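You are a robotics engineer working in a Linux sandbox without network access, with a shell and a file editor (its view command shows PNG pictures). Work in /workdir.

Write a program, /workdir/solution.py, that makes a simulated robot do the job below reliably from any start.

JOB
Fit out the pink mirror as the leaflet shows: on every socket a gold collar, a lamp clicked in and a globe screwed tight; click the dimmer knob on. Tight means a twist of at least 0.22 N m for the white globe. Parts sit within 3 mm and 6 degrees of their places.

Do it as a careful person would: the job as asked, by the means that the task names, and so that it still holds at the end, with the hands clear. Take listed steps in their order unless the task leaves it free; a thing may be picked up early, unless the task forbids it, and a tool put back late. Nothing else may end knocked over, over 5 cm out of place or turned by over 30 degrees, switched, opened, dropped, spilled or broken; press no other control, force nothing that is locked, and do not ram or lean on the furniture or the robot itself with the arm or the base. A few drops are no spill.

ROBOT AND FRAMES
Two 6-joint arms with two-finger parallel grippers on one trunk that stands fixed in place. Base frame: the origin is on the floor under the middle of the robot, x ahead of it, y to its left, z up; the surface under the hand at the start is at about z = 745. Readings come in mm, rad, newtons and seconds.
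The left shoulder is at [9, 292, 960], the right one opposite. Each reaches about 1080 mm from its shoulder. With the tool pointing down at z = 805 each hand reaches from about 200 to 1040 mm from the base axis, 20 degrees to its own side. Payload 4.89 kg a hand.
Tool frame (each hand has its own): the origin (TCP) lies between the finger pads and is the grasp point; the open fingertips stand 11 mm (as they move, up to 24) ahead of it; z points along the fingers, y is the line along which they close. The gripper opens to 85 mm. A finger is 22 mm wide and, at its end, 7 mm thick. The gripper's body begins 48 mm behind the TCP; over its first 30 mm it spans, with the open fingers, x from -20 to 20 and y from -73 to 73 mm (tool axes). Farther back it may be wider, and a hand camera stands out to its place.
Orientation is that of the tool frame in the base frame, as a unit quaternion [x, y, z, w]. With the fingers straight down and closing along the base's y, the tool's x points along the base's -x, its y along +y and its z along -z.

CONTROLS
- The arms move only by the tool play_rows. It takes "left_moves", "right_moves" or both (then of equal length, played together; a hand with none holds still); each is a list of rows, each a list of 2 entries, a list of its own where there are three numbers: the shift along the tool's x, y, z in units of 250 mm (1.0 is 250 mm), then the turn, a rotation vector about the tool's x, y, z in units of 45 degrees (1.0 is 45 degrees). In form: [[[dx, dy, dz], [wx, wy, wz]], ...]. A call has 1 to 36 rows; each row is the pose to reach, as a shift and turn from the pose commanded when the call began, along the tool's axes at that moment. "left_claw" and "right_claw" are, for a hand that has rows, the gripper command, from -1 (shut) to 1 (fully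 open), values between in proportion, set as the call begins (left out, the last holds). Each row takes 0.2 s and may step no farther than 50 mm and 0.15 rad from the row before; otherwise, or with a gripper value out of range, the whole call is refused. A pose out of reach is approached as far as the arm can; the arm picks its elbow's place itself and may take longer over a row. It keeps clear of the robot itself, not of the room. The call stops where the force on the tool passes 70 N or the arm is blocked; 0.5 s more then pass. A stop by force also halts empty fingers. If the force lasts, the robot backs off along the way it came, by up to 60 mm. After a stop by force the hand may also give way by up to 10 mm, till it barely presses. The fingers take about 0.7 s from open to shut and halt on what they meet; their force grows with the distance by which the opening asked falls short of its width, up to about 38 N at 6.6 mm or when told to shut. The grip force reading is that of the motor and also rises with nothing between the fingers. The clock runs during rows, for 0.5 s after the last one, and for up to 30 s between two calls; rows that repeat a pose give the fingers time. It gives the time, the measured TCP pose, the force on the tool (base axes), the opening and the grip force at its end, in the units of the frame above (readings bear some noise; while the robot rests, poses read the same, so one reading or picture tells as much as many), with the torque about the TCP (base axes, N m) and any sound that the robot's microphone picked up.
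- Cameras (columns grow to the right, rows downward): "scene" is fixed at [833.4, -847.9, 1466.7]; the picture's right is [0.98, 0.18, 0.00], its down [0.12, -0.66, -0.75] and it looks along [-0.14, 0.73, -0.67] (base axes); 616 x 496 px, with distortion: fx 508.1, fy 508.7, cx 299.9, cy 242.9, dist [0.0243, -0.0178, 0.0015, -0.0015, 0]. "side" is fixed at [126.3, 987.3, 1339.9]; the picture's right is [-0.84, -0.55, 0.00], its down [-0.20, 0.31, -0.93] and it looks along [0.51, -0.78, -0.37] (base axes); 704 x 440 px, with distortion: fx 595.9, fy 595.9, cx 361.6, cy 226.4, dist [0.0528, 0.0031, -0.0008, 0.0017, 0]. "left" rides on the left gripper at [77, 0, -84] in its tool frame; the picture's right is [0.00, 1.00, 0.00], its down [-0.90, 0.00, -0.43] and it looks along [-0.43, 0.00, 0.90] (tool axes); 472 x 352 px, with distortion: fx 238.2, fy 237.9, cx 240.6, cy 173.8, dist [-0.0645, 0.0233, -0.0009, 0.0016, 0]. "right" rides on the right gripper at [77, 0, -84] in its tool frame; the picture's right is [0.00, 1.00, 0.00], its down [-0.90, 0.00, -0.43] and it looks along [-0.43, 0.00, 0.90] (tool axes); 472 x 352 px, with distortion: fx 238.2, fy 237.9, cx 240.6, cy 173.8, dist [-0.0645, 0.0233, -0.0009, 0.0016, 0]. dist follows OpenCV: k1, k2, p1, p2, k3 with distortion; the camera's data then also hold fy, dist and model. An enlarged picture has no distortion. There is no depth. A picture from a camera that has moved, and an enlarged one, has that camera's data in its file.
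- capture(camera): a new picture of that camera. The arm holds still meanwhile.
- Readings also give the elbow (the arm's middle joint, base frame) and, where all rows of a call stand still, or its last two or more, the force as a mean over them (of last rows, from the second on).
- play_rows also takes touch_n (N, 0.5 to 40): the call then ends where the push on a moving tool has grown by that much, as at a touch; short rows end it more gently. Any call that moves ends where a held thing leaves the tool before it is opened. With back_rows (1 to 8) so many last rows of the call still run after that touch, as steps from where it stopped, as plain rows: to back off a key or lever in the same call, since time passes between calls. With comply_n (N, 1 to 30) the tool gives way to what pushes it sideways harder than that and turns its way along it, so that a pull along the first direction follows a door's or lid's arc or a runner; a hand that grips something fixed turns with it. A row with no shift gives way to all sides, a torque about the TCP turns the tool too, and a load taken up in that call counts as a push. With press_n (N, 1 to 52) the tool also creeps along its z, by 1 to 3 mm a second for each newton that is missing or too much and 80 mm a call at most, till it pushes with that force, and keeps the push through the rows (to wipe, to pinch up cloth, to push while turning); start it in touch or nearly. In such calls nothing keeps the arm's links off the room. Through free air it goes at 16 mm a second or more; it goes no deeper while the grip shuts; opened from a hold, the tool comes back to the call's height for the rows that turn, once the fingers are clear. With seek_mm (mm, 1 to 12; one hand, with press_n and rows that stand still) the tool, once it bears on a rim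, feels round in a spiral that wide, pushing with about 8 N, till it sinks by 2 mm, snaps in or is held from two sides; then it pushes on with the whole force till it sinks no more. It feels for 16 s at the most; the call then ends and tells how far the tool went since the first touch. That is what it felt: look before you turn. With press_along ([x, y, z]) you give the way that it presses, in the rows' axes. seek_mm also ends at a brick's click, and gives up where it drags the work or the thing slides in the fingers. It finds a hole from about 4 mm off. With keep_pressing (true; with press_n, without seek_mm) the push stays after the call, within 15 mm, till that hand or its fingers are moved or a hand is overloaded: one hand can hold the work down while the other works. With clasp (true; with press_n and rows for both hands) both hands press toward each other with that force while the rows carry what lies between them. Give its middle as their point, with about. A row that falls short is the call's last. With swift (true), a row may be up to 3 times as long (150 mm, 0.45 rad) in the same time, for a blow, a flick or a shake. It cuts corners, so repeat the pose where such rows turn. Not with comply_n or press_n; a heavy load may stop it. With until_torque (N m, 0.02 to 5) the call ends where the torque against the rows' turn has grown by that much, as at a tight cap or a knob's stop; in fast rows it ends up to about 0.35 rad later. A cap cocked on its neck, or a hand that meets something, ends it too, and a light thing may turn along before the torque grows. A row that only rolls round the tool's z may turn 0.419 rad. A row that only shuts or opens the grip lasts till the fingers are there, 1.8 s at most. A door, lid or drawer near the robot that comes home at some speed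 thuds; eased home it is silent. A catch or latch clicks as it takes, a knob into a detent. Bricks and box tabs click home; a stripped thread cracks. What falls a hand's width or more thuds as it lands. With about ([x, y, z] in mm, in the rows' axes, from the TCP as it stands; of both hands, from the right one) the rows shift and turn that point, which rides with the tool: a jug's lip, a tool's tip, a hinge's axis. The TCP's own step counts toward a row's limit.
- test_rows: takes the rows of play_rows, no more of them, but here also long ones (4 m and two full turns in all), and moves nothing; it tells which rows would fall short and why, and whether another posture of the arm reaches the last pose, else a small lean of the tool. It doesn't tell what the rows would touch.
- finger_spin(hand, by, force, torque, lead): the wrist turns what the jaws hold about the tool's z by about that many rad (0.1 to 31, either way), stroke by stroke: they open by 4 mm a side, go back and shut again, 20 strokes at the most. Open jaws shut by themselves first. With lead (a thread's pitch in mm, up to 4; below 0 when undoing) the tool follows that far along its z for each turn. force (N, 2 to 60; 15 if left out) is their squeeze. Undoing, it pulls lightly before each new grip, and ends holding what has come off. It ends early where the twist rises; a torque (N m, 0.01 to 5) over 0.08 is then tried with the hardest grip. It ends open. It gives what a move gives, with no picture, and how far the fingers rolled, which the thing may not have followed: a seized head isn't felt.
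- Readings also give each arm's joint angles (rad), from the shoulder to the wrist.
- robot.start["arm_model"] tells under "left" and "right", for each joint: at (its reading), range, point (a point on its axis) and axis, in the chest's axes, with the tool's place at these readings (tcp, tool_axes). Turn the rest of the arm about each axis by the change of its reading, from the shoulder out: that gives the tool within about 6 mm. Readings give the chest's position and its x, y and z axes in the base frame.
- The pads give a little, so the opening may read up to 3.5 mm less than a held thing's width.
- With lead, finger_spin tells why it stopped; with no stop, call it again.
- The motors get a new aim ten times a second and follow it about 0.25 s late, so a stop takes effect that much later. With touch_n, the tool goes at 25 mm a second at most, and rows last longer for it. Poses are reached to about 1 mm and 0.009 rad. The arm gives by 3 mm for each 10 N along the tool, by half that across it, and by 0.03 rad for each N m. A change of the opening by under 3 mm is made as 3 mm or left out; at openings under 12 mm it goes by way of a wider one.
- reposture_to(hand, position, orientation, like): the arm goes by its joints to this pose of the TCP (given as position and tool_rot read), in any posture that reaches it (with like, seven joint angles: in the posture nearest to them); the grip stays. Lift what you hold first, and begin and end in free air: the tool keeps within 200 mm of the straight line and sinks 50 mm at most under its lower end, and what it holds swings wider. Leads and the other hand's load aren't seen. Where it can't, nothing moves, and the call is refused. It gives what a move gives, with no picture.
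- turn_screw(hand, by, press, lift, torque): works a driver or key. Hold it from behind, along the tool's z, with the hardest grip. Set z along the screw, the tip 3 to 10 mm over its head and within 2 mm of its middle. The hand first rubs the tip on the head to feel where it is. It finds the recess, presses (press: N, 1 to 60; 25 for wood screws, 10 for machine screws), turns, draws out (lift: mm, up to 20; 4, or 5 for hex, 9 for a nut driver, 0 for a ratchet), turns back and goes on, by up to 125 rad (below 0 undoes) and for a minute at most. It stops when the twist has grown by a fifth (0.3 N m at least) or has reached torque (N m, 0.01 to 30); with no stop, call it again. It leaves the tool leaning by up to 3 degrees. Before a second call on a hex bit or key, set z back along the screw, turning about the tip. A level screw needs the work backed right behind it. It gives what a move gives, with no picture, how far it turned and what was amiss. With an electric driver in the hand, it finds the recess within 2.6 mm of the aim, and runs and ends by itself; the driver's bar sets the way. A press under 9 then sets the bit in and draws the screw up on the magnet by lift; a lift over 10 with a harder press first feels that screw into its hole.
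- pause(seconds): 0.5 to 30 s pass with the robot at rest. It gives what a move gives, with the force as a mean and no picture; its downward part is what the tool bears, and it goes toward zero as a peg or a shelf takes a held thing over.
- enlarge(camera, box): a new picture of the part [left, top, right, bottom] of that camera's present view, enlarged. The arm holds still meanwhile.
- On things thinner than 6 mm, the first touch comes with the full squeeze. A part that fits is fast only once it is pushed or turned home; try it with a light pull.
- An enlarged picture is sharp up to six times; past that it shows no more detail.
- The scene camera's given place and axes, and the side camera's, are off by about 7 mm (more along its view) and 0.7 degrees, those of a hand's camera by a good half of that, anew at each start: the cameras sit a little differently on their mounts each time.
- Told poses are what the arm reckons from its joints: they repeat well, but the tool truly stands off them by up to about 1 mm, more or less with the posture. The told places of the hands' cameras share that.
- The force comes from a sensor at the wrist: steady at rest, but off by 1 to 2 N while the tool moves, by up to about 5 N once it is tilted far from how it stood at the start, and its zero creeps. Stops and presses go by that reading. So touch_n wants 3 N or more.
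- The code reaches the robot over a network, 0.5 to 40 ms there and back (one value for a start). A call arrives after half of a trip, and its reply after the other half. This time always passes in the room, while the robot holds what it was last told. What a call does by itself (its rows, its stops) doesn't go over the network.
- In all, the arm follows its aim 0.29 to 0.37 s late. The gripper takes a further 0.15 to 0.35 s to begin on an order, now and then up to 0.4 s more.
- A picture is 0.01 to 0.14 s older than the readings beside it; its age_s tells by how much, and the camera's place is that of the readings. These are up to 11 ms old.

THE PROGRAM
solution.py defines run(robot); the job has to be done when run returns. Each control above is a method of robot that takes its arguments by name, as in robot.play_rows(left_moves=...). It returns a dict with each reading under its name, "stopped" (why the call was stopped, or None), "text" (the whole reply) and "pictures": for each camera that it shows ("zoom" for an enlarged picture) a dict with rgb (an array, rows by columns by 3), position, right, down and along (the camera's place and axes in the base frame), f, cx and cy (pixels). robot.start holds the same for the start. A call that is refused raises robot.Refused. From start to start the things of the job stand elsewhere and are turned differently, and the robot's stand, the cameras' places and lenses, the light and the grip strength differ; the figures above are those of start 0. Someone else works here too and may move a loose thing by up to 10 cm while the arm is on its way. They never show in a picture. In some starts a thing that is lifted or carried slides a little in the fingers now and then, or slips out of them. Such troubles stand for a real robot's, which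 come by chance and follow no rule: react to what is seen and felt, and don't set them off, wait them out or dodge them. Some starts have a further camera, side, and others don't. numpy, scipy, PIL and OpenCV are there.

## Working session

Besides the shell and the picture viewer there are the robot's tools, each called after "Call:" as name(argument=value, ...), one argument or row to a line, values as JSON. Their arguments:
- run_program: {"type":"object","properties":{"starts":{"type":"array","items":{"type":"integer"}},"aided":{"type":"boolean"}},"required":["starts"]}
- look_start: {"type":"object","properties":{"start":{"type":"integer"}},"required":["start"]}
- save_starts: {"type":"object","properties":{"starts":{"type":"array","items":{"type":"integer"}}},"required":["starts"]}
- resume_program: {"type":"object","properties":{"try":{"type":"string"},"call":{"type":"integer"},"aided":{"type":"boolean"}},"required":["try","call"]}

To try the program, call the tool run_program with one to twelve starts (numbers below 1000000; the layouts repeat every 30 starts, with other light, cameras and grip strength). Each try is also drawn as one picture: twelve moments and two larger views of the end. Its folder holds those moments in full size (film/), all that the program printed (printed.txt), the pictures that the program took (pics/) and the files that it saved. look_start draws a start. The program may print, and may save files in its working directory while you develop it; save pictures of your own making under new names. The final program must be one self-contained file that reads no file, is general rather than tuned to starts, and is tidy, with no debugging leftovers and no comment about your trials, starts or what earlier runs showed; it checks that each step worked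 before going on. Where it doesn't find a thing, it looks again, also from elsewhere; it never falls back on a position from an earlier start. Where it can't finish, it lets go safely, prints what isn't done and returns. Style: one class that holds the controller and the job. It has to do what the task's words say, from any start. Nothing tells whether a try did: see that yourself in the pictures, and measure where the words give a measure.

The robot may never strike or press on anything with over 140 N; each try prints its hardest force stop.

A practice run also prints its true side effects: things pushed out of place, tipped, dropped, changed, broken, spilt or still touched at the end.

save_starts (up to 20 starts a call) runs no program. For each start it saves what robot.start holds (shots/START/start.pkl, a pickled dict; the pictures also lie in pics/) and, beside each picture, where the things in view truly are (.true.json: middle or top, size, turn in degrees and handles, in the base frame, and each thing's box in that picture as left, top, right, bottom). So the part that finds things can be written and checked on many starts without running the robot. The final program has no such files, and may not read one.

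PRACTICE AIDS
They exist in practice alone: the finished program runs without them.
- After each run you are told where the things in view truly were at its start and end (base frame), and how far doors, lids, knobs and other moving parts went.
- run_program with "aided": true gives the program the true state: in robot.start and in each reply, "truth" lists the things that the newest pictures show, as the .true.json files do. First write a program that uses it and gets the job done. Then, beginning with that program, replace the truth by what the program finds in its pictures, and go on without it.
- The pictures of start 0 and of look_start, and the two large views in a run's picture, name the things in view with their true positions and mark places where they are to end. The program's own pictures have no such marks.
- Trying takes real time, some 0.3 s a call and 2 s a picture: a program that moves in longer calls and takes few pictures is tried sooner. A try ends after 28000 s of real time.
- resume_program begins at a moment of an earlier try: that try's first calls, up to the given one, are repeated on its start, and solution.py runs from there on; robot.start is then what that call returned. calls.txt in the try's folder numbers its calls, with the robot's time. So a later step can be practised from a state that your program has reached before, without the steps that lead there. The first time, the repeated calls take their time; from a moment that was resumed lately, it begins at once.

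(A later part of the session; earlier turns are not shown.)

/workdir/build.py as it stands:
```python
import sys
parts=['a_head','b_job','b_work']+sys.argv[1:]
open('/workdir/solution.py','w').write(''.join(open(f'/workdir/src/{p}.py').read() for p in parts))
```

```bash
cd /workdir && sed -n 1,330p src/b_work.py
```

```text
    # ------------------------------------------------------------ planning

    def relief(self, thing, half=130):
        """A function that tells how high all else stands within a margin of points near a thing."""
        ground = thing.core + square(half, 2 * half + 1)
        heights = self.floor(ground).astype(np.float32)
        clouds = self.fixtures()
        for other in self.things:
            if other is not thing:
                clouds.append(placed(other, SKINS[other.kind]))
                if other.kind == "lamp" and other.R[2, 2] > 0.9:
                    clouds.append(other.p + 1.3 * STUMP)  # the holder that it stands in
        cloud = np.vstack(clouds)
        cells = np.rint(cloud[:, :2] - ground[0, 0, :2]).astype(int)
        keep = ((cells >= 0) & (cells <= 2 * half)).all(1)
        np.maximum.at(heights, tuple(cells[keep].T), cloud[keep, 2])

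        def height(points, margin):
            disc = cv2.getStructuringElement(cv2.MORPH_ELLIPSE, (2 * margin + 1,) * 2)
            under = np.clip(np.rint(points[..., :2] - ground[0, 0, :2]).astype(int), 0, 2 * half)
            return cv2.dilate(heights, disc)[under[..., 0], under[..., 1]]

        return height

    def grips(self, thing):
        """Each hand's best grip on a thing for each use, weighed by how near it comes to others."""
        grips, height = ways_to_grip(thing.kind, thing.R[:, 2]), self.relief(thing)
        points = np.array([thing.p + grip.offset + hand_outline(grip.width, grip.opening) @ grip.R.T
                           for grip in grips])
        costs = np.array([grip.cost for grip in grips])
        for margin, penalty in ((-8, 200), (-2, CLASH + 1), (2, 4), (7, 4)):
            costs += penalty * self.in_leaflet(points, margin).any(1)
        for margin, air, penalty, rate in ((1, 0.6, CLASH + 1, 5), (2, 0.9, 4, 0),
                                           (4, 0.9, 1.5, 0)):
            depth = (height(points, margin) + air - points[..., 2]).max(1)
            costs += (depth > 0) * (penalty + rate * depth)
        return [grip for hand in HANDS for grip in self.within_reach(hand, thing, grips, costs)]

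    def within_reach(self, hand, thing, grips, costs):
        """Of these grips on a thing, the cheapest for each use that the hand can get to."""
        outward, best, too_far = self.outward(hand, thing.core), {}, set()
        if apart(thing.core, self.foot(OTHER[hand])) < ELBOW_ROOM or not any(
                self.reaches(hand, thing.core + UP * 60, frame(lean * outward - UP, -outward))
                for lean in (0, 0.7)):
            return []
        costs = costs + 0.3 * np.array([grip.R[:, 0] @ outward for grip in grips])
        for index in np.argsort(costs):
            grip = grips[index]
            if costs[index] > 150 or len(best) == 2:
                break
            if grip.use not in best and grip.R.tobytes() not in too_far:
                p, way = thing.p + grip.offset, grip.R[:, 2] if grip.use == "fit" else -UP
                if self.reaches(hand, p - way * 50, grip.R):
                    best[grip.use] = altered(grip, hand=hand, thing=thing, p=p, way=way,
                                             cost=costs[index])
                else:
                    too_far.add(grip.R.tobytes())
        return list(best.values())

    def serves(self, hand, place):
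        """Whether this hand can work upright on a place of the mirror."""
        above = at_height(self.post(place).p, self.level + CLEAR["globe"] + 43)
        return self.reaches(hand, above, self.downward(hand, above))

    def choose(self, things, places):
        """The best grip on any of these things, with the place that its part is to go to.

        Its place is None if the part must first be set down elsewhere.
        """
        served = {hand: [place for place in places if self.serves(hand, place)] for hand in HANDS}
        options = [grip for thing in things for grip in self.grips(thing)]
        if not options:
            for thing in things:
                thing.failures += 2
            raise RuntimeError(f"no {things[0].kind} can be reached")
        for grip in options:
            grip.fitter = OTHER[grip.hand] if grip.use == "pass" else grip.hand
            grip.place = None
            if grip.use != "shift" and served[grip.fitter]:
                grip.place = max(served[grip.fitter], key=lambda place: (
                    place not in served[OTHER[grip.fitter]], self.post(place).p[0]))

        def cost(grip):
            thing = grip.thing
            if grip.place is None:
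                detour = 20 + 20 * (thing.kind == "lamp" and grip.use == "fit")
            else:
                rivals = sum(other.fitter == grip.fitter and other.place is not None
                             for other in options)
                detour = 0.7 * rivals - 4 * (grip.place not in served[OTHER[grip.fitter]])
            # What lies on the mirror goes first, as does a globe that fitted ones would hem in.
            urgent = within(thing.core, self.mirror, 60 * (thing.kind == "globe"))
            return (grip.cost + detour + 12 * thing.failures + 100 * max(0, 0.45 - thing.quality)
                    - 40 * urgent)

        return min(options, key=cost)

    def free_spots(self, near):
        """Level, open spots that both hands reach, the handiest first."""
        grid = lattice(np.arange(-self.mat.half[0] - 100, 60, 10), np.arange(-400, 401, 10))
        spots = placed(self.mat, grid.reshape(-1, 3))
        spots[:, 2] = self.floor(spots, 48)
        good = (spots[:, 2] == self.floor(spots, -32)) & ~within(spots, self.mirror, 60)
        for hand in HANDS:
            distance = apart(spots, self.foot(hand))
            good &= (distance > ELBOW_ROOM + 20) & (distance < 860)
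        room = np.min([apart(spots, thing.core) - RADIUS[thing.kind] for thing in self.things]
                      + [np.full(len(spots), 60.0)], 0)
        cost = apart(spots, near) + 8 * (self.level - spots[:, 2]) + 30 * (60 - room)
        return spots[good][np.argsort(cost[good])]

    # ------------------------------------------------------------ picking up and setting down

    def part(self, hand):
        """The pose of the part in this hand."""
        return compose(self.pose(hand), self.held[hand])

    def tool_for(self, hand, origin, R):
        """The pose of the tool, turned like R, that has the held part's origin at this point."""
        return Record(p=origin - R @ self.held[hand].p, R=R)

    def close_on(self, hand, kind, pose, width):
        """Shut the fingers on a part that has this pose and should be this wide."""
        self.set_grip(hand, 0)
        if abs(self.width(hand) - width) > 4:
            raise RuntimeError(f"the {hand} hand did not get the {kind}")
        part = relative(self.pose(hand), pose)
        self.held[hand] = altered(part, kind=kind, width=self.width(hand))

    def check_hold(self, hand):
        if abs(self.width(hand) - self.held[hand].width) > 4.5:
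            raise RuntimeError(f"the {self.held[hand].kind} is no longer properly held")

    def let_go(self, hand, back=45.0):
        """Open a little and back off along the fingers."""
        self.held[hand] = None
        self.set_grip(hand, max(self.width(hand) + 13, 32))
        tool = self.aim[hand] = self.pose(hand)
        self.move(hand, self.nearest(hand, tool.p - tool.R[:, 2] * back, tool.R), rest=1)

    def pick(self, grip):
        """Look once more from just over a part, feel down to it, grip it and lift it."""
        hand, thing, shape = grip.hand, grip.thing, UNTINTED[grip.thing.kind]
        self.travel(hand, shifted(grip, -grip.way * 48), grip.opening, rest=2)
        views = [self.look(hand, thing.core, 50)]
        seen = fit(shape, views, *scatter(thing, square(2, 3)), (2, 1, 0.6),
                   (0.02, 0.02, 30, 3000, 3000, 300))
        shift = (core_of(seen, shape) - thing.core) * [1, 1, 0]
        if seen.quality < 0.25 or closure(shape, views, seen) < 0.3 or np.linalg.norm(shift) > 4:
            raise RuntimeError(f"the {thing.kind} is not where it was")
        if self.feel(hand, grip.p + shift):
            if np.linalg.norm(self.pose(hand).p - grip.p - shift) > 2.5:
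                raise RuntimeError(f"the fingers met something beside the {thing.kind}")
            self.slide(hand, -grip.way * 0.6)
        self.close_on(hand, thing.kind, shifted(thing, shift), grip.width)
        part = self.held[hand]
        middle = np.clip((relative(self.pose(hand), grip).p - part.p) @ part.R[:, 2], 0, shape.core)
        part.p[1] = -part.R[1, 2] * (shape.core if shape.ball else middle)  # the pads centre it
        self.things = [other for other in self.things if other is not thing]
        self.move(hand, shifted(self.aim[hand], UP * 45))
        self.check_hold(hand)

    def pushes(self, hand, thing, by):
        """The ways in which shut fingers can push a thing this far, with what each costs."""
        height, body = self.relief(thing), placed(thing, SKINS[thing.kind][::5])
        outward = self.outward(hand, thing.core)
        for way in heading(turns(24)):
            side = np.cross(UP, way)
            R = frame(-UP, side if side @ outward < 0 else -side)
            path = np.outer(np.linspace(0, by + 4, 8), way)[:, None]
            ahead = (body - thing.core)[np.abs((body - thing.core) @ side) < 12] @ way
            start = thing.core + way * (ahead.min() - 11.5)
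            fingers = start + path + hand_outline(0, 0) @ R.T
            start[2] += (height(fingers, 2) + 0.8 - fingers[..., 2]).max()
            bite = body[:, 2].max() - start[2] + fingertip(0)
            if (bite > 3 and (height(body + path[2:], 1) < body[:, 2] + 3).all()
                    and not self.in_leaflet(fingers, 1).any()
                    and self.reaches(hand, start + UP * 40, R)):
                around = thing.core + way * by + circle(RADIUS[thing.kind] + 20, 0, 24)
                crowding = np.mean(height(around, 4) > body[:, 2].min() + 4)
                yield Record(p=start, R=R, way=way, cost=20 * crowding - min(bite, 8)
                             + 0.5 * abs(way @ thing.R[:, 2]) + max(0, way @ outward))

    def nudge(self, hand, thing, by=25.0):
        """Push a hemmed-in part toward open ground, and tell whether an untried way was left."""
        tried = [way for start, way in self.nudges if apart(start, thing.core) < 8]
        pushes = [push for push in self.pushes(hand, thing, by)
                  if all(push.way @ way < 0.85 for way in tried)]
        if not pushes:
            return False
        push = min(pushes, key=lambda push: push.cost)
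        self.nudges.append((thing.core, push.way))
        self.travel(hand, shifted(push, UP * 40), 0)
        if self.feel(hand, push.p):
            self.slide(hand, UP)
        self.slide(hand, push.way * (by + 4), 4, touch_n=15)
        self.move(hand, shifted(self.aim[hand], UP * 45 - push.way * 2))
        thing.p, thing.core, thing.failures = thing.p + push.way * by, thing.core + push.way * by, 0
        return True

    def set_down(self, hand):
        """Lay the held part on a free spot, the way that it would rest."""
        part, spots = self.held[hand], self.free_spots(self.pose(hand).p)
        shape, width = SHAPES[part.kind], round(part.width)
        body = np.vstack([placed(part, SKINS[part.kind]), hand_outline(width, width)])
        for _ in range(3):
            if not len(spots):
                break
            place, R = spots[0], self.downward(hand, spots[0])
            axis = R @ part.R[:, 2]
            lying = unit(axis * [1, 1, 0]) + UP * (0.14 if shape.ball else 0)
            turn = swing(axis, UP if axis[2] > 0.7 else lying)
            R = rot(turn / max(1, np.linalg.norm(turn) / 0.65)) @ R
            goal = at_height(place - R @ core_of(part, shape), place[2] - (body @ R[2]).min())
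            self.travel(hand, Record(p=goal + UP * 45, R=R))
            if self.feel(hand, goal - UP * 7) and self.pose(hand).p[2] < goal[2] + 7:
                laid = self.part(hand)
                self.things.append(altered(laid, kind=part.kind, core=core_of(laid, shape),
                                           quality=0.6, failures=0))
                self.slide(hand, UP * 0.5)
                self.let_go(hand)
                return
            spots = spots[apart(spots, place) > 70]
        raise RuntimeError(f"there is no free spot for the {part.kind}")

    # ------------------------------------------------------------ parts in the hand

    def look_at_held(self, camera, hand):
        kind = self.held[hand].kind
        middle = placed(self.part(hand), UP * (SHAPES[kind].core - 5))
        return self.look(camera, middle, 1.2 * RADIUS[kind] + 24)

    def update_held(self, hand, seen):
        if seen.quality < 0.25:
            raise RuntimeError(f"the {self.held[hand].kind} is not seen in the {hand} hand")
        vars(self.held[hand]).update(vars(relative(self.pose(hand), seen)))

    def gauge(self, hand):
        """Measure the part in a hand with both cameras, and return the other camera's view.

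        The two arms reckon a little differently, so that view is shifted until both agree. Of a
        globe, the ball is found first and then its neck, which may point anywhere.
        """
        kind, part, axes = self.held[hand].kind, self.part(hand), self.pose(hand).R.T
        shape = BALL if kind == "globe" else UNTINTED[kind]
        own, other = (self.look_at_held(camera, hand) for camera in (hand, OTHER[hand]))
        across = unit(np.cross(own.eye - part.p, other.eye - part.p))
        others = [altered(other, eye=other.eye + across * slip) for slip in range(-3, 4)]
        tried = scatter(part, square(4, 3)[..., :2] @ axes[::2],
                        np.outer([0, 0.25, -0.25], axes[1]), shape.core)
        seen, other = max(((fit(shape, [own, view], *tried, (3.5, 2, 1, 0.5)), view)
                           for view in others), key=lambda each: each[0].quality)
        if kind == "globe":
            tried = scatter(part, core_of(seen, shape) - core_of(part, shape),
                            square(1.1, 17).reshape(-1, 3) @ part.R.T, shape.core)
            seen = fit(UNTINTED[kind], [own, other], *tried, (3, 2, 2, 2))
        self.update_held(hand, seen)
        return other

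    def find_blade(self, hand, view):
        """Measure which way a held lamp's blade faces, and return the roll that shows it end on."""
        lamp, R = self.part(hand), self.pose(hand).R
        tried = scatter(lamp, np.zeros(3), np.outer(turns(18) / 2, lamp.R[:, 2]))
        blade = fit(BLADED_LAMP, [view], *tried, (1.2, 0.7, 0.4, 0.4), (0.3, 0.3, 0.3, 30, 30, 30))
        self.held[hand].R = R.T @ frame(lamp.R[:, 2], blade.R[:, 0])
        return wrapped(bearing((view.eye - blade.p) @ R) - bearing(blade.R[:, 0] @ R), np.pi)

    def gauge_for_fitting(self, hand):
        """Measure a part that is held along its axis.

        A lamp is rolled until its blade shows nearly end on. The cameras then face each other and
        judge depth badly, so that second look serves for the blade alone.
        """
        view, tool, part = self.gauge(hand), self.aim[hand], self.held[hand]
        slant = self.find_blade(hand, view) if part.kind == "lamp" else 0.0
        if abs(slant) > 0.5:
            origin, axis = part.p, part.R[:, 2]
            way = -np.sign(tool.R[2, 1])  # this takes the camera away from the other hand
            roll = spin(way * (way * slant % np.pi - 0.3))
            self.move(hand, Record(p=tool.p, R=tool.R @ roll), rest=2)
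            self.find_blade(hand, self.gauge(hand))
            part.p, part.R = origin, frame(axis, part.R[:, 0])

    def has_slid(self, hand):
        """Measure the part with the hand's own camera, and tell whether it moved in the fingers."""
        kind, part, axes = self.held[hand].kind, self.part(hand), self.pose(hand).R.T
        shape = UNTINTED[kind]
        tilts = [0] if kind in ("lamp", "globe") else [0, 0.15, -0.15, 0.35, -0.35]
        tried = scatter(part, np.outer([0, 3, -3], axes[0]), np.outer(tilts, axes[1]), shape.core)
        seen = fit(shape, [self.look_at_held(hand, hand)], *tried, (3.5, 2, 1, 0.5),
                   (0.02, 0.02, 10 if kind == "lamp" else 0.02, 200, 200, 1e6))
        self.update_held(hand, seen)
        return (np.linalg.norm(axes[::2] @ (seen.p - part.p)) > (5 if kind == "globe" else 2.6)
                or angle(seen.R[:, 2], part.R[:, 2]) > 0.07)

    def meeting(self, side_hand, spread):
        """Where the hands meet, and the two directions, this far apart, in which they point."""
        point = np.array([max(420, self.mirror.p[0] - 175), 0, self.level + 135])
        lean = SIDE[side_hand] * spread / 2
        return point, *(np.array([0, way * np.sin(lean), -np.cos(lean)]) for way in (-1, 1))

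    def show(self, hand):
        """Hold a part that is gripped along its axis up to the other hand's camera."""
        viewer = OTHER[hand]
        point, toward, across = self.meeting(viewer, np.pi / 2)
        self.travel(hand, self.tool_for(hand, point, frame(across, BACK) @ spin(self.variation())))
        viewpoint = Record(p=point - toward * 55, R=frame(toward, across))
        self.move(viewer, *self.route(viewer, viewpoint), opening=85, rest=3)
        self.check_hold(hand)
        self.gauge_for_fitting(hand)

    def hand_over(self, giver):
        """Let the other hand take the part from its top, along its axis."""
        taker, part = OTHER[giver], self.held[giver]
        width, depth, opening = {"lamp": (13.5, 37.3, 30), "globe": (44, 40, 62),
                                 "knob": (25, 33, 40)}[part.kind]
        point, toward, across = self.meeting(giver, angle(UP, -part.R[:, 2]))
        offered = frame(toward, across) @ frame(UP, -part.R[:, 2]).T
        self.travel(giver, self.tool_for(giver, point, offered))
        self.check_hold(giver)
        standby = Record(p=point - across * (depth + 55), R=frame(across, BACK))
        self.move(taker, *self.route(taker, standby), opening=opening, rest=3)
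        self.check_hold(giver)
        self.gauge(giver)
        if part.kind != "globe":  # the taker's fingertips must stop short of the giver's
            corners = np.array([(x, 0, z) for x in (-11, 11)
                                for z in (fingertip(part.width), part.p[2] - 22)])
            depth = max(depth, ((corners - part.p) @ part.R[:, 2]).max() + 1.5 + fingertip(width))
        seen = self.part(giver)
```

```bash
cd /workdir && sed -n 331,640p src/b_work.py; cat src/c_run.py; cat sm.sh; cat src/dev.py
```

```text
        if (not 1.3 < angle(UP, -part.R[:, 2]) < 2.3 or depth > 44
                or angle(-seen.R[:, 2], across) > 0.45):
            raise RuntimeError(f"the {part.kind} lies badly in the {giver} hand")
        grasp = Record(p=placed(seen, UP * depth), R=frame(-seen.R[:, 2], BACK))
        self.settle(taker, grasp, touch_n=8)
        self.close_on(taker, part.kind, seen, width)
        self.held[giver] = None
        self.set_grip(giver, part.width + 20)
        self.move(giver, shifted(self.aim[giver], -toward * (45 if part.kind == "globe" else 30)),
                  opening=85, rest=2)
        self.check_hold(taker)
        self.gauge_for_fitting(taker)

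    # ------------------------------------------------------------ fitting

    def upright(self, hand, R):
        """The turn of the tool next to R with the held part upright and a blade along its slot."""
        part = self.held[hand]
        R = rot(swing(R @ part.R[:, 2], UP)) @ R
        if part.kind == "lamp":
            R = spin(wrapped(bearing(self.mirror.R[:, 1]) - bearing(R @ part.R[:, 0]), np.pi)) @ R
        return R

    def hover(self, hand, place, shape, rise=0.0):
        """Go over a place and return the middle of the shape that stands this high over its top."""
        for _ in range(2):
            post = shifted(self.post(place), UP * rise)
            R = self.downward(hand, post.p, 1.3 * (shape is LAMP_ON_SOCKET) + self.variation())
            if self.held[hand]:
                R = frame(-UP, self.upright(hand, R)[:, 0])
            above = at_height(post.p, self.level + TRAVEL) - R[:, 0] * 20
            self.travel(hand, self.nearest(hand, above, R), rest=2)
            view = self.look(hand, core_of(post, shape), 36)
            seen = fit(shape, [view], *scatter(post, square(4, 5)), (1.5, 0.8, 0.4), FLAT)
            if seen.quality > 0.3 and apart(seen.p, post.p) < 7:
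                self.mirror.p = self.mirror.p + (seen.p - post.p) * [0.5, 0.5, 0]
                return seen.p
            self.relocate_mirror(hand)
            if not self.serves(hand, place):
                break
        raise RuntimeError("the place on the mirror was not found")

    def line_up(self, hand, place):
        """Bring the held part upright to just over its place, and return the middle of that."""
        part = self.held[hand]
        target = {"globe": LAMP_ON_SOCKET, "knob": SHAFT}.get(part.kind, SOCKET)
        for last in (False, False, True):
            middle = self.hover(hand, place, target)
            self.check_hold(hand)
            if not self.has_slid(hand) or part.kind in ("collar", "knob") or last:
                break
            self.show(hand)
        if angle(part.R[:, 2], -UP) > 0.45:
            raise RuntimeError(f"the {part.kind} has tipped in the fingers")
        R = self.upright(hand, self.aim[hand].R)
        goal = self.tool_for(hand, at_height(middle, self.level + CLEAR[part.kind]), R)
        self.settle(hand, self.nearest(hand, goal.p + UP * 8, R), goal)
        return middle

    def short_of_home(self, hand):
        return self.part(hand).p[2] - self.level - HOME[self.held[hand].kind]

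    def lower(self, hand, step):
        """Let the held part down until it touches, and return how far it is then from home."""
        self.feel(hand, self.pose(hand).p - UP * (self.short_of_home(hand) + 3), step)
        return self.short_of_home(hand)

    def press(self, hand, force, **options):
        """Push the held part straight down, ease off again, and tell whether it clicked."""
        R = self.aim[hand].R
        reply = self.play(hand, [self.aim[hand]] * 12, press_n=force,
                          press_along=(-UP @ R).tolist(), **options)
        give = max(0, reply[hand + "_wrist_force"][2]) / 4.0
        self.aim[hand] = Record(p=self.pose(hand).p - UP * give, R=R)
        self.slide(hand, UP * give)
        return any(sound in reply["text"].partition("heard")[2] for sound in ("snap", "click"))

    def is_on(self, hand, kind, middle):
        """Whether the camera sees a part at home on the place with this middle."""
        shape, home = SHAPES[kind], self.seat(kind, middle)
        view = self.look(hand, core_of(home, shape), RADIUS[kind] + 25)
        seen = fit(shape, [view], *scatter(home, square(2, 3)), (2, 1, 0.6), FLAT)
        return seen.quality > 0.28 and apart(seen.p, middle) < 2.5

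    def seat_collar(self, hand, place):
        """Lower a collar round a socket, and tell whether it went down."""
        middle = self.line_up(hand, place)
        if self.lower(hand, 5) > 4:
            self.press(hand, 8, seek_mm=4)
            if self.lower(hand, 5) > 4:
                return False
        self.let_go(hand)
        if not self.is_on(hand, "collar", middle):
            raise RuntimeError("the collar does not sit on its socket")
        self.fitted["collar"].add(place)
        return True

    def click_in(self, hand, place):
        """Press a lamp or the knob home. If no click is heard, try it with a light pull.

        A lamp that stands on the rim would tip under the push, so it feels for its slot first.
        """
        self.line_up(hand, place)
        on_rim = self.lower(hand, 2) > 4 and self.held[hand].kind == "lamp"
        clicked = (not on_rim and self.press(hand, 25)) or self.press(hand, 30, seek_mm=4)
        if not clicked:
            start = self.pose(hand).p
            clicked = (self.short_of_home(hand) < 2.5 and self.feel(hand, start + UP * 7, 1)
                       and self.pose(hand).p[2] < start[2] + 2)
        if clicked:
            self.fitted[self.held[hand].kind].add(place)
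            self.let_go(hand)
        return clicked

    def set_globe_on(self, hand, place):
        """Lower a globe onto its thread and screw it down; tell whether it found the thread."""
        middle = self.line_up(hand, place)
        if self.lower(hand, 5) > 9:
            self.press(hand, 8, seek_mm=4)
            if self.lower(hand, 2) > 9:
                return False
        self.held[hand] = None
        self.fitted["globe"].add(place)
        self.slack_globes.add(place)
        self.screw_tight(hand, place, middle)
        return True

    def wrist_room(self, hand):
        """How far the wrist can still roll clockwise, as seen from above."""
        return WRIST - self.arms[hand].sense * self.now[hand + "_joint angles"][6]

    def roll(self, hand, by, step, rest=0, **options):
        """Roll the tool clockwise about its own axis, following the thread."""
        count = int(abs(by) / step) + 1
        poses = [compose(self.aim[hand], Record(p=UP * PITCH * turn / (2 * np.pi), R=spin(turn)))
                 for turn in np.arange(1, count + 1) * by / count]
        return self.play(hand, poses + poses[-1:] * rest, **options)

    def wind_back(self, hand):
        self.roll(hand, self.wrist_room(hand) - 2 * WRIST, 0.415)

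    def regrip(self, hand, middle, squeeze):
        """Open, wind back and close again, upright and centred; tell whether a globe is felt."""
        self.set_grip(hand, 56)
        self.move(hand, Record(p=at_height(middle, self.level + HOME["globe"] + 42),
                               R=frame(-UP, self.aim[hand].R[:, 0])))
        self.wind_back(hand)
        self.set_grip(hand, 44 - squeeze)
        return 41 < self.width(hand) < 48

    def tighten(self, hand):
        """Turn on in small steps, and tell whether the globe withstood the twist that is wanted."""
        twist = 0.0
        for _ in range(10):
            if self.wrist_room(hand) < 0:
                break
            reply = self.roll(hand, 0.1 if 0 < twist < 0.2 else 0.05, 0.04, rest=1)
            twist = reply[hand + "_torque"][2]
            if twist > TIGHT:
                return True
        return False

    def screw_tight(self, hand, place, middle):
        """Screw down a globe that sits on its socket. A light grip bounds the twist on it.

        A globe that binds before it can be down is eased back once.
        """
        squeeze, tight, eased = 5.5, False, False
        for stroke in range(9):
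            if not self.regrip(hand, middle, squeeze):
                self.fitted["globe"].discard(place)
                self.slack_globes.discard(place)
                raise RuntimeError("the globe is not on its socket")
            step = 0.415 if stroke < 3 else 0.2
            binds = self.roll(hand, self.wrist_room(hand), step, until_torque=0.2)["stopped"]
            if binds and stroke < 2 and not eased:
                self.wind_back(hand)
                eased = True
            elif binds and self.tighten(hand):
                tight = True
                break
            squeeze += 1.5 * (stroke > 2)
        self.let_go(hand)
        if not (tight and self.is_on(hand, "globe", middle)):
            raise RuntimeError("the globe is not screwed home")
        self.slack_globes.discard(place)

    def install(self, hand, place):
        """Put the held part on its place. If it won't go, lift it, measure it and try again."""
        kind = self.held[hand].kind
        put_on = {"collar": self.seat_collar, "globe": self.set_globe_on}.get(kind, self.click_in)
        for _ in range(3):
            if put_on(hand, place):
                return
            self.mishaps += 1
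            self.move(hand, shifted(self.aim[hand], UP * 45))
            if kind in ("lamp", "globe"):
                self.show(hand)
        raise RuntimeError(f"the {kind} did not go home")

    # ------------------------------------------------------------ the job

    def pull_mirror(self, far):
        """Draw the mirror 20 mm nearer, by the socket opposite a place that is out of reach."""
        self.pulls += 1
        tops = [self.post(place).p for place in range(6)]
        away = self.outward(nearer_hand(self.post(far).p), self.post(far).p)
        top = min(tops, key=lambda top: unit(top - self.mirror.p) @ away)
        hand = nearer_hand(top)
        self.travel(hand, Record(p=top + UP * 65, R=self.downward(hand, top)), 70)
        if self.feel(hand, top + UP * 15):
            raise RuntimeError("the fingers met something beside the socket")
        self.set_grip(hand, 0)
        self.slide(hand, unit((top - self.mirror.p) * [1, 1, 0]) * 21, 2, touch_n=35)
        self.let_go(hand, 60)
        self.relocate_mirror(hand)

    def fit_one(self, kind):
        """Fit one more part of a kind, or move one to where it can be fitted from."""
        places = self.vacant(kind)
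        for place in places + list(self.slack_globes):
            hands = [hand for hand in HANDS if self.serves(hand, place)]
            if not hands and self.pulls < 2:
                self.pull_mirror(place)
                return
            if hands and place in self.slack_globes:
                rise = HOME["globe"] + 2 - SOCKET_TOP
                middle = self.hover(hands[0], place, SHAPES["globe"], rise)
                self.screw_tight(hands[0], place, middle)
                return
        if not any(thing.failures < 3 for thing in self.loose(kind)):
            self.search(kind, self.mirror.p)
        if not self.loose(kind):
            raise RuntimeError(f"no {kind} was found")
        grip = self.choose(self.loose(kind), places)
        wanted = grip.thing
        wanted.failures += 1
        there = [thing for thing in self.close_up(grip.hand, wanted)
                 if thing.kind == kind and apart(thing.core, wanted.core) < 30]
        if not there:
            raise RuntimeError(f"the {kind} is no longer there")
        grip = self.choose(there, places)
        if (grip.cost > CLASH or wanted.failures % 3 == 0) and self.nudge(grip.hand, grip.thing):
            return
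        self.pick(grip)
        if grip.place is None:
            self.set_down(grip.hand)
            return
        if grip.use == "pass":
            self.hand_over(grip.hand)
        elif kind in ("lamp", "globe"):
            self.show(grip.hand)
        self.install(grip.fitter, grip.place)

    def free_hands(self):
        """Set down what the hands still hold, open them and draw them back."""
        for hand in sorted(HANDS, key=lambda hand: self.held[hand] is not None):
            self.aim[hand] = self.pose(hand)
            if self.held[hand] and self.width(hand) > 6:
                try:
                    self.set_down(hand)
                    continue
                except RuntimeError as trouble:
                    print(f"Letting go: {trouble}")
            if self.held[hand] or self.aim[hand].p[2] < self.level + TRAVEL + 20:
                self.let_go(hand)

    def attempt(self, step, *arguments):
        """Take a step, and tell whether it went without a mishap."""
        try:
            step(*arguments)
            return True
        except (RuntimeError, ValueError, self.robot.Refused) as trouble:
            print(f"Mishap: {trouble}")
            self.mishaps += 1
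            return False

    def fit_all(self, kind):
        """Fit every part of a kind, and tell whether that succeeded."""
        for _ in range(4 * len(PLACES[kind]) + 6):
            if not self.attempt(self.fit_one, kind):
                near = min((self.pose(hand).p for hand in HANDS), key=lambda p: abs(p[1]))
                self.attempt(self.free_hands)
                if len(self.loose(kind)) < len(self.vacant(kind)):
                    self.attempt(self.search, kind, near)
            if not self.vacant(kind) and not self.slack_globes:
                return True
        return False

    def work(self):
        """Do the whole job, draw both hands clear and tell how it went."""
        done = False
        for _ in range(3):
            if self.attempt(self.prepare):
                done = all(self.fit_all(kind) for kind in PLACES)
                break
            self.attempt(self.free_hands)
        for hand in HANDS:
            self.attempt(self.park, hand)
        if done:
            print("The mirror is fitted out.")
        else:
            missing = ", ".join(f"{len(self.vacant(kind))} {kind}(s)" for kind in PLACES)
            print(f"Not done: {missing} still to fit, {len(self.slack_globes)} globe(s) not tight.")


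def run(robot):
    MirrorFitter(robot).work()
#!/bin/bash
# sm.sh RUN : short summary of a dev run
L=runs/$1/log.txt
grep -E '^@.*( cal |TROUBLE|SLID|nudge|GIVING)' $L | sed 's/  */ /g' | cut -c1-170
echo "picks:"; grep -E '^@.* pick ' $L | awk '{t=$1; k=$4; for(i=1;i<=NF;i++){if($i=="tilt"){printf "%s %s t%s %s %s c%s l%s | ",t,k,$(i+1),substr($(i+2),1,1),$(i+3),$(i+5),$(i+7)}}}'; echo
echo "presses:"; grep -E 'press<' $L | grep press_n | sed -E 's/.*t([0-9]+)\.[0-9] r[0-9.]* press<([a-z_]*).*(press_n=[0-9]*)( seek_mm=[0-9]*)?.* q[-0-9.]* (.*)/\1 \2 \3\4 \5/' | cut -c1-150
echo "low fits:"; grep -E 'FIT' $L | awk '{q=substr($4,2)+0; if(q<0.4) printf "%s %s %s %s; ",$1,$2,$3,$4}'; echo
echo "final torques:"; grep -B1 'set_grip<let_go' $L | grep 'roll<tighten' | sed -E 's/.* T([-0-9.]*) .*/\1/' | tr '\n' ' '; echo


# ================================================================ DEV ONLY
import pickle, time, copy, sys, os, glob, traceback
np.set_printoptions(precision=1, suppress=True, linewidth=200)
LOG = open('log.txt', 'w', buffering=1)
class Spy:
    def __init__(s, robot):
        s.r = robot; s.start = robot.start; s.Refused = robot.Refused; s.n = 0; s.t = robot.start['t']; s.real = 0; s.truth = robot.start.get('truth')
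    def __getattr__(s, name):
        def f(**kw):
            t0 = time.time(); r = getattr(s.r, name)(**kw); s.n += 1; s.real += time.time() - t0
            s.t = r.get('t', s.t); s.truth = r.get('truth', s.truth)
            if name not in ('enlarge', 'capture'):
                h = 'left' if 'left_moves' in kw or kw.get('hand') == 'left' else 'right'
                extra = [l for l in r['text'].split('\n') if l != r['stopped'] and not l.startswith(('t:', 'stops so far', 'left_', 'right_', 'chest', 'left joints', 'right joints'))]
                fr = sys._getframe(1); st = []
                while fr and fr.f_code.co_name not in ('fit_one', 'run', 'work', 'g'):
                    if fr.f_code.co_name not in ('call', 'play', 'g', 'move', 'slide'): st.append(fr.f_code.co_name)
                    fr = fr.f_back
                opts = ' '.join('%s=%s' % (k.replace('left_', '').replace('right_', ''), round(v, 2) if isinstance(v, float) else v) for k, v in kw.items() if 'moves' not in k and k != 'press_along')
                LOG.write('  #%d t%.1f r%.1f %s %s n%d %s p%s F%s T%s w%s/%.0f q%.2f %s %s\n' % (s.n, s.t, time.time() - t0, '<'.join(st[:2]), h[0], len(kw.get(h + '_moves', [])), opts, r[h + '_position'], r[h + '_wrist_force'], r[h + '_torque'][2], r[h + '_width'], r[h + '_gripper_force'], r[h + '_joint angles'][6], (r['stopped'] or '')[:75].replace('stopped in ', '').replace(' hand): the', ')'), extra or ''))
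            return r
        return f
os.makedirs('dbg', exist_ok=True); os.makedirs('ck', exist_ok=True)
_fit = fit; SPY = []; NF = [0]
def slim(v):
    return dict(jpg=cv2.imencode('.jpg', v.picture['rgb'], [cv2.IMWRITE_JPEG_QUALITY, 97, cv2.IMWRITE_JPEG_SAMPLING_FACTOR, cv2.IMWRITE_JPEG_SAMPLING_FACTOR_444])[1], eye=v.eye, axes=v.axes, focus=v.focus, centre=v.centre, white=v.white, clear=cv2.imencode('.png', v.clear)[1])
_develop = develop
def develop(view, white):
    view.white = white; return _develop(view, white)
def fit(shape, views, p, R, reaches, *hold):
    r = _fit(shape, views, p, R, reaches, *hold); who = sys._getframe(1).f_code.co_name
    def dump(who=who):
        name = [k for k, v in dict(SHAPES, BLADED_LAMP=BLADED_LAMP, SOCKET=SOCKET, LAMP_ON_SOCKET=LAMP_ON_SOCKET, SHAFT=SHAFT, GLASS=GLASS).items() if v is shape]; name = (name + [k for k, v in UNTINTED.items() if v is shape] + ['?'])[0]
        NF[0] += 1; p0 = np.reshape(p, (-1, 3)).mean(0); R0 = np.reshape(R, (-1, 3, 3))[0]
        LOG.write('  FIT%d %s %s q%.2f d%s tilt%.1f\n' % (NF[0], who, name, r.quality, r.p - p0, np.degrees(angle(r.R[:, 2], R0[:, 2]))))
        pickle.dump(dict(who=who, name=name, views=[slim(v) for v in views], p=p, R=R, reaches=reaches, hold=hold, r=r), open('dbg/%d.pkl' % NF[0], 'wb'))
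    if who == '<genexpr>': LAST[id(r)] = (r, dump)
    elif who not in ('recognise', 'resting', 'adjust_camera', 'find_mirror'): dump()
    return r
LAST = {}
def tilt(R): return np.degrees(angle(R[:, 2], UP))
class Dev(MirrorFitter):
    def note(s, *a): LOG.write('@t%.0f r%.0f ' % (s.robot.t, time.time() - s.T0) + ' '.join(map(str, a)) + '\n')
    def save(s):
        pickle.dump({k: v for k, v in vars(s).items() if k not in ('robot', 'T0')}, open('ck/%.1f.pkl' % s.now['t'], 'wb'))
    def take_stock(s, views, centre, half):
        new = super().take_stock(views, centre, half); NF[0] += 1
        pickle.dump(dict(who='stock', views=[slim(v) for v in views], centre=centre, half=half, things=new, level=s.level, mat=s.mat, mirror=s.mirror, fitted=s.fitted), open('dbg/%d.pkl' % NF[0], 'wb'))
        LOG.write('  STOCK%d ' % NF[0] + '; '.join('%s%s %.0f q%.2f' % (t.kind[0], t.core.round().astype(int), tilt(t.R), t.quality) for t in new) + '\n')
        return new
    def fit_all(s, kind):
        try: return super().fit_all(kind)
        except InterruptedError: s.note('GIVING UP'); return False
    def fit_one(s, kind):
        if s.mishaps > 11: raise InterruptedError
        s.save(); s.note('fit_one', kind, 'vacant', s.vacant(kind), 'known', len(s.loose(kind)), 'ck %.1f' % s.now['t'])
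        super().fit_one(kind)
    def pick(s, g):
        s.note('pick', g.thing.kind, g.thing.core, 'tilt %.0f' % tilt(g.thing.R), g.hand, g.use, 'cost %.1f lean %.0f open %.0f' % (g.cost, 180 - tilt(g.R), g.opening), 'place', g.place); super().pick(g); s.inhand(g.hand)
    def nudge(s, h, t):
        c = t.core.copy(); s.note('nudge', h, t.kind, c); r = super().nudge(h, t); s.note('nudged', r, t.core - c); return r
    def inhand(s, h): s.note('held', h, s.held[h].p, 'axis', (s.held[h].R[:, 2] * 57.3), 'blade %.0f' % np.degrees(bearing(s.held[h].R[:, 0])))
    def gauge_for_fitting(s, h): super().gauge_for_fitting(h); s.inhand(h)
    def update_held(s, h, seen):
        if id(seen) in LAST: LAST[id(seen)][1]('gauge')
        LAST.clear(); super().update_held(h, seen)
    def has_slid(s, h):
        r = super().has_slid(h); s.inhand(h)
        if r: s.note('SLID')
        return r
    def attempt(s, step, *a):
        def g():
            try: step(*a)
            except Exception as e: s.note('TROUBLE', type(e).__name__, e); raise
        return super().attempt(g)
    def line_up(s, h, place):
        m = super().line_up(h, place); s.note('middle', m, 'off', m - s.post(place).p); return m
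    def short_of_home(s, h):
        d = super().short_of_home(h); LOG.write('  short %.1f\n' % d); return d
    def install(s, h, place):
        s.save(); s.note('install', h, place, 'ck %.1f' % s.now['t']); super().install(h, place); s.note('DONE')
    def calibrate(s, h):
        super().calibrate(h); s.note('cal', h, s.arms[h].mount[:3], np.degrees(s.arms[h].mount[3:]), s.level, s.mirror.p, np.degrees(bearing(s.mirror.R[:, 0])))
def make(robot, src=None):
    spy = Spy(robot)
    if src is None: j = Dev(spy)
    else:
        j = Dev.__new__(Dev); j.robot = spy
        f = min(glob.glob(f'/workdir/runs/{src}/ck/*.pkl'), key=lambda f: abs(float(os.path.basename(f)[:-4]) - robot.start['t']))
        j.nudges = []; print('resume', f, robot.start['t']); vars(j).update(pickle.load(open(f, 'rb')))
    j.T0 = time.time(); return j
```

```bash
cd /workdir && python3 build.py dev d_full && cat src/d_full.py
```

```text
def run(robot):
    j = make(robot); j.work(); print('sim', j.now['t'], 'real', round(time.time() - j.T0), 'mishaps', j.mishaps)
```

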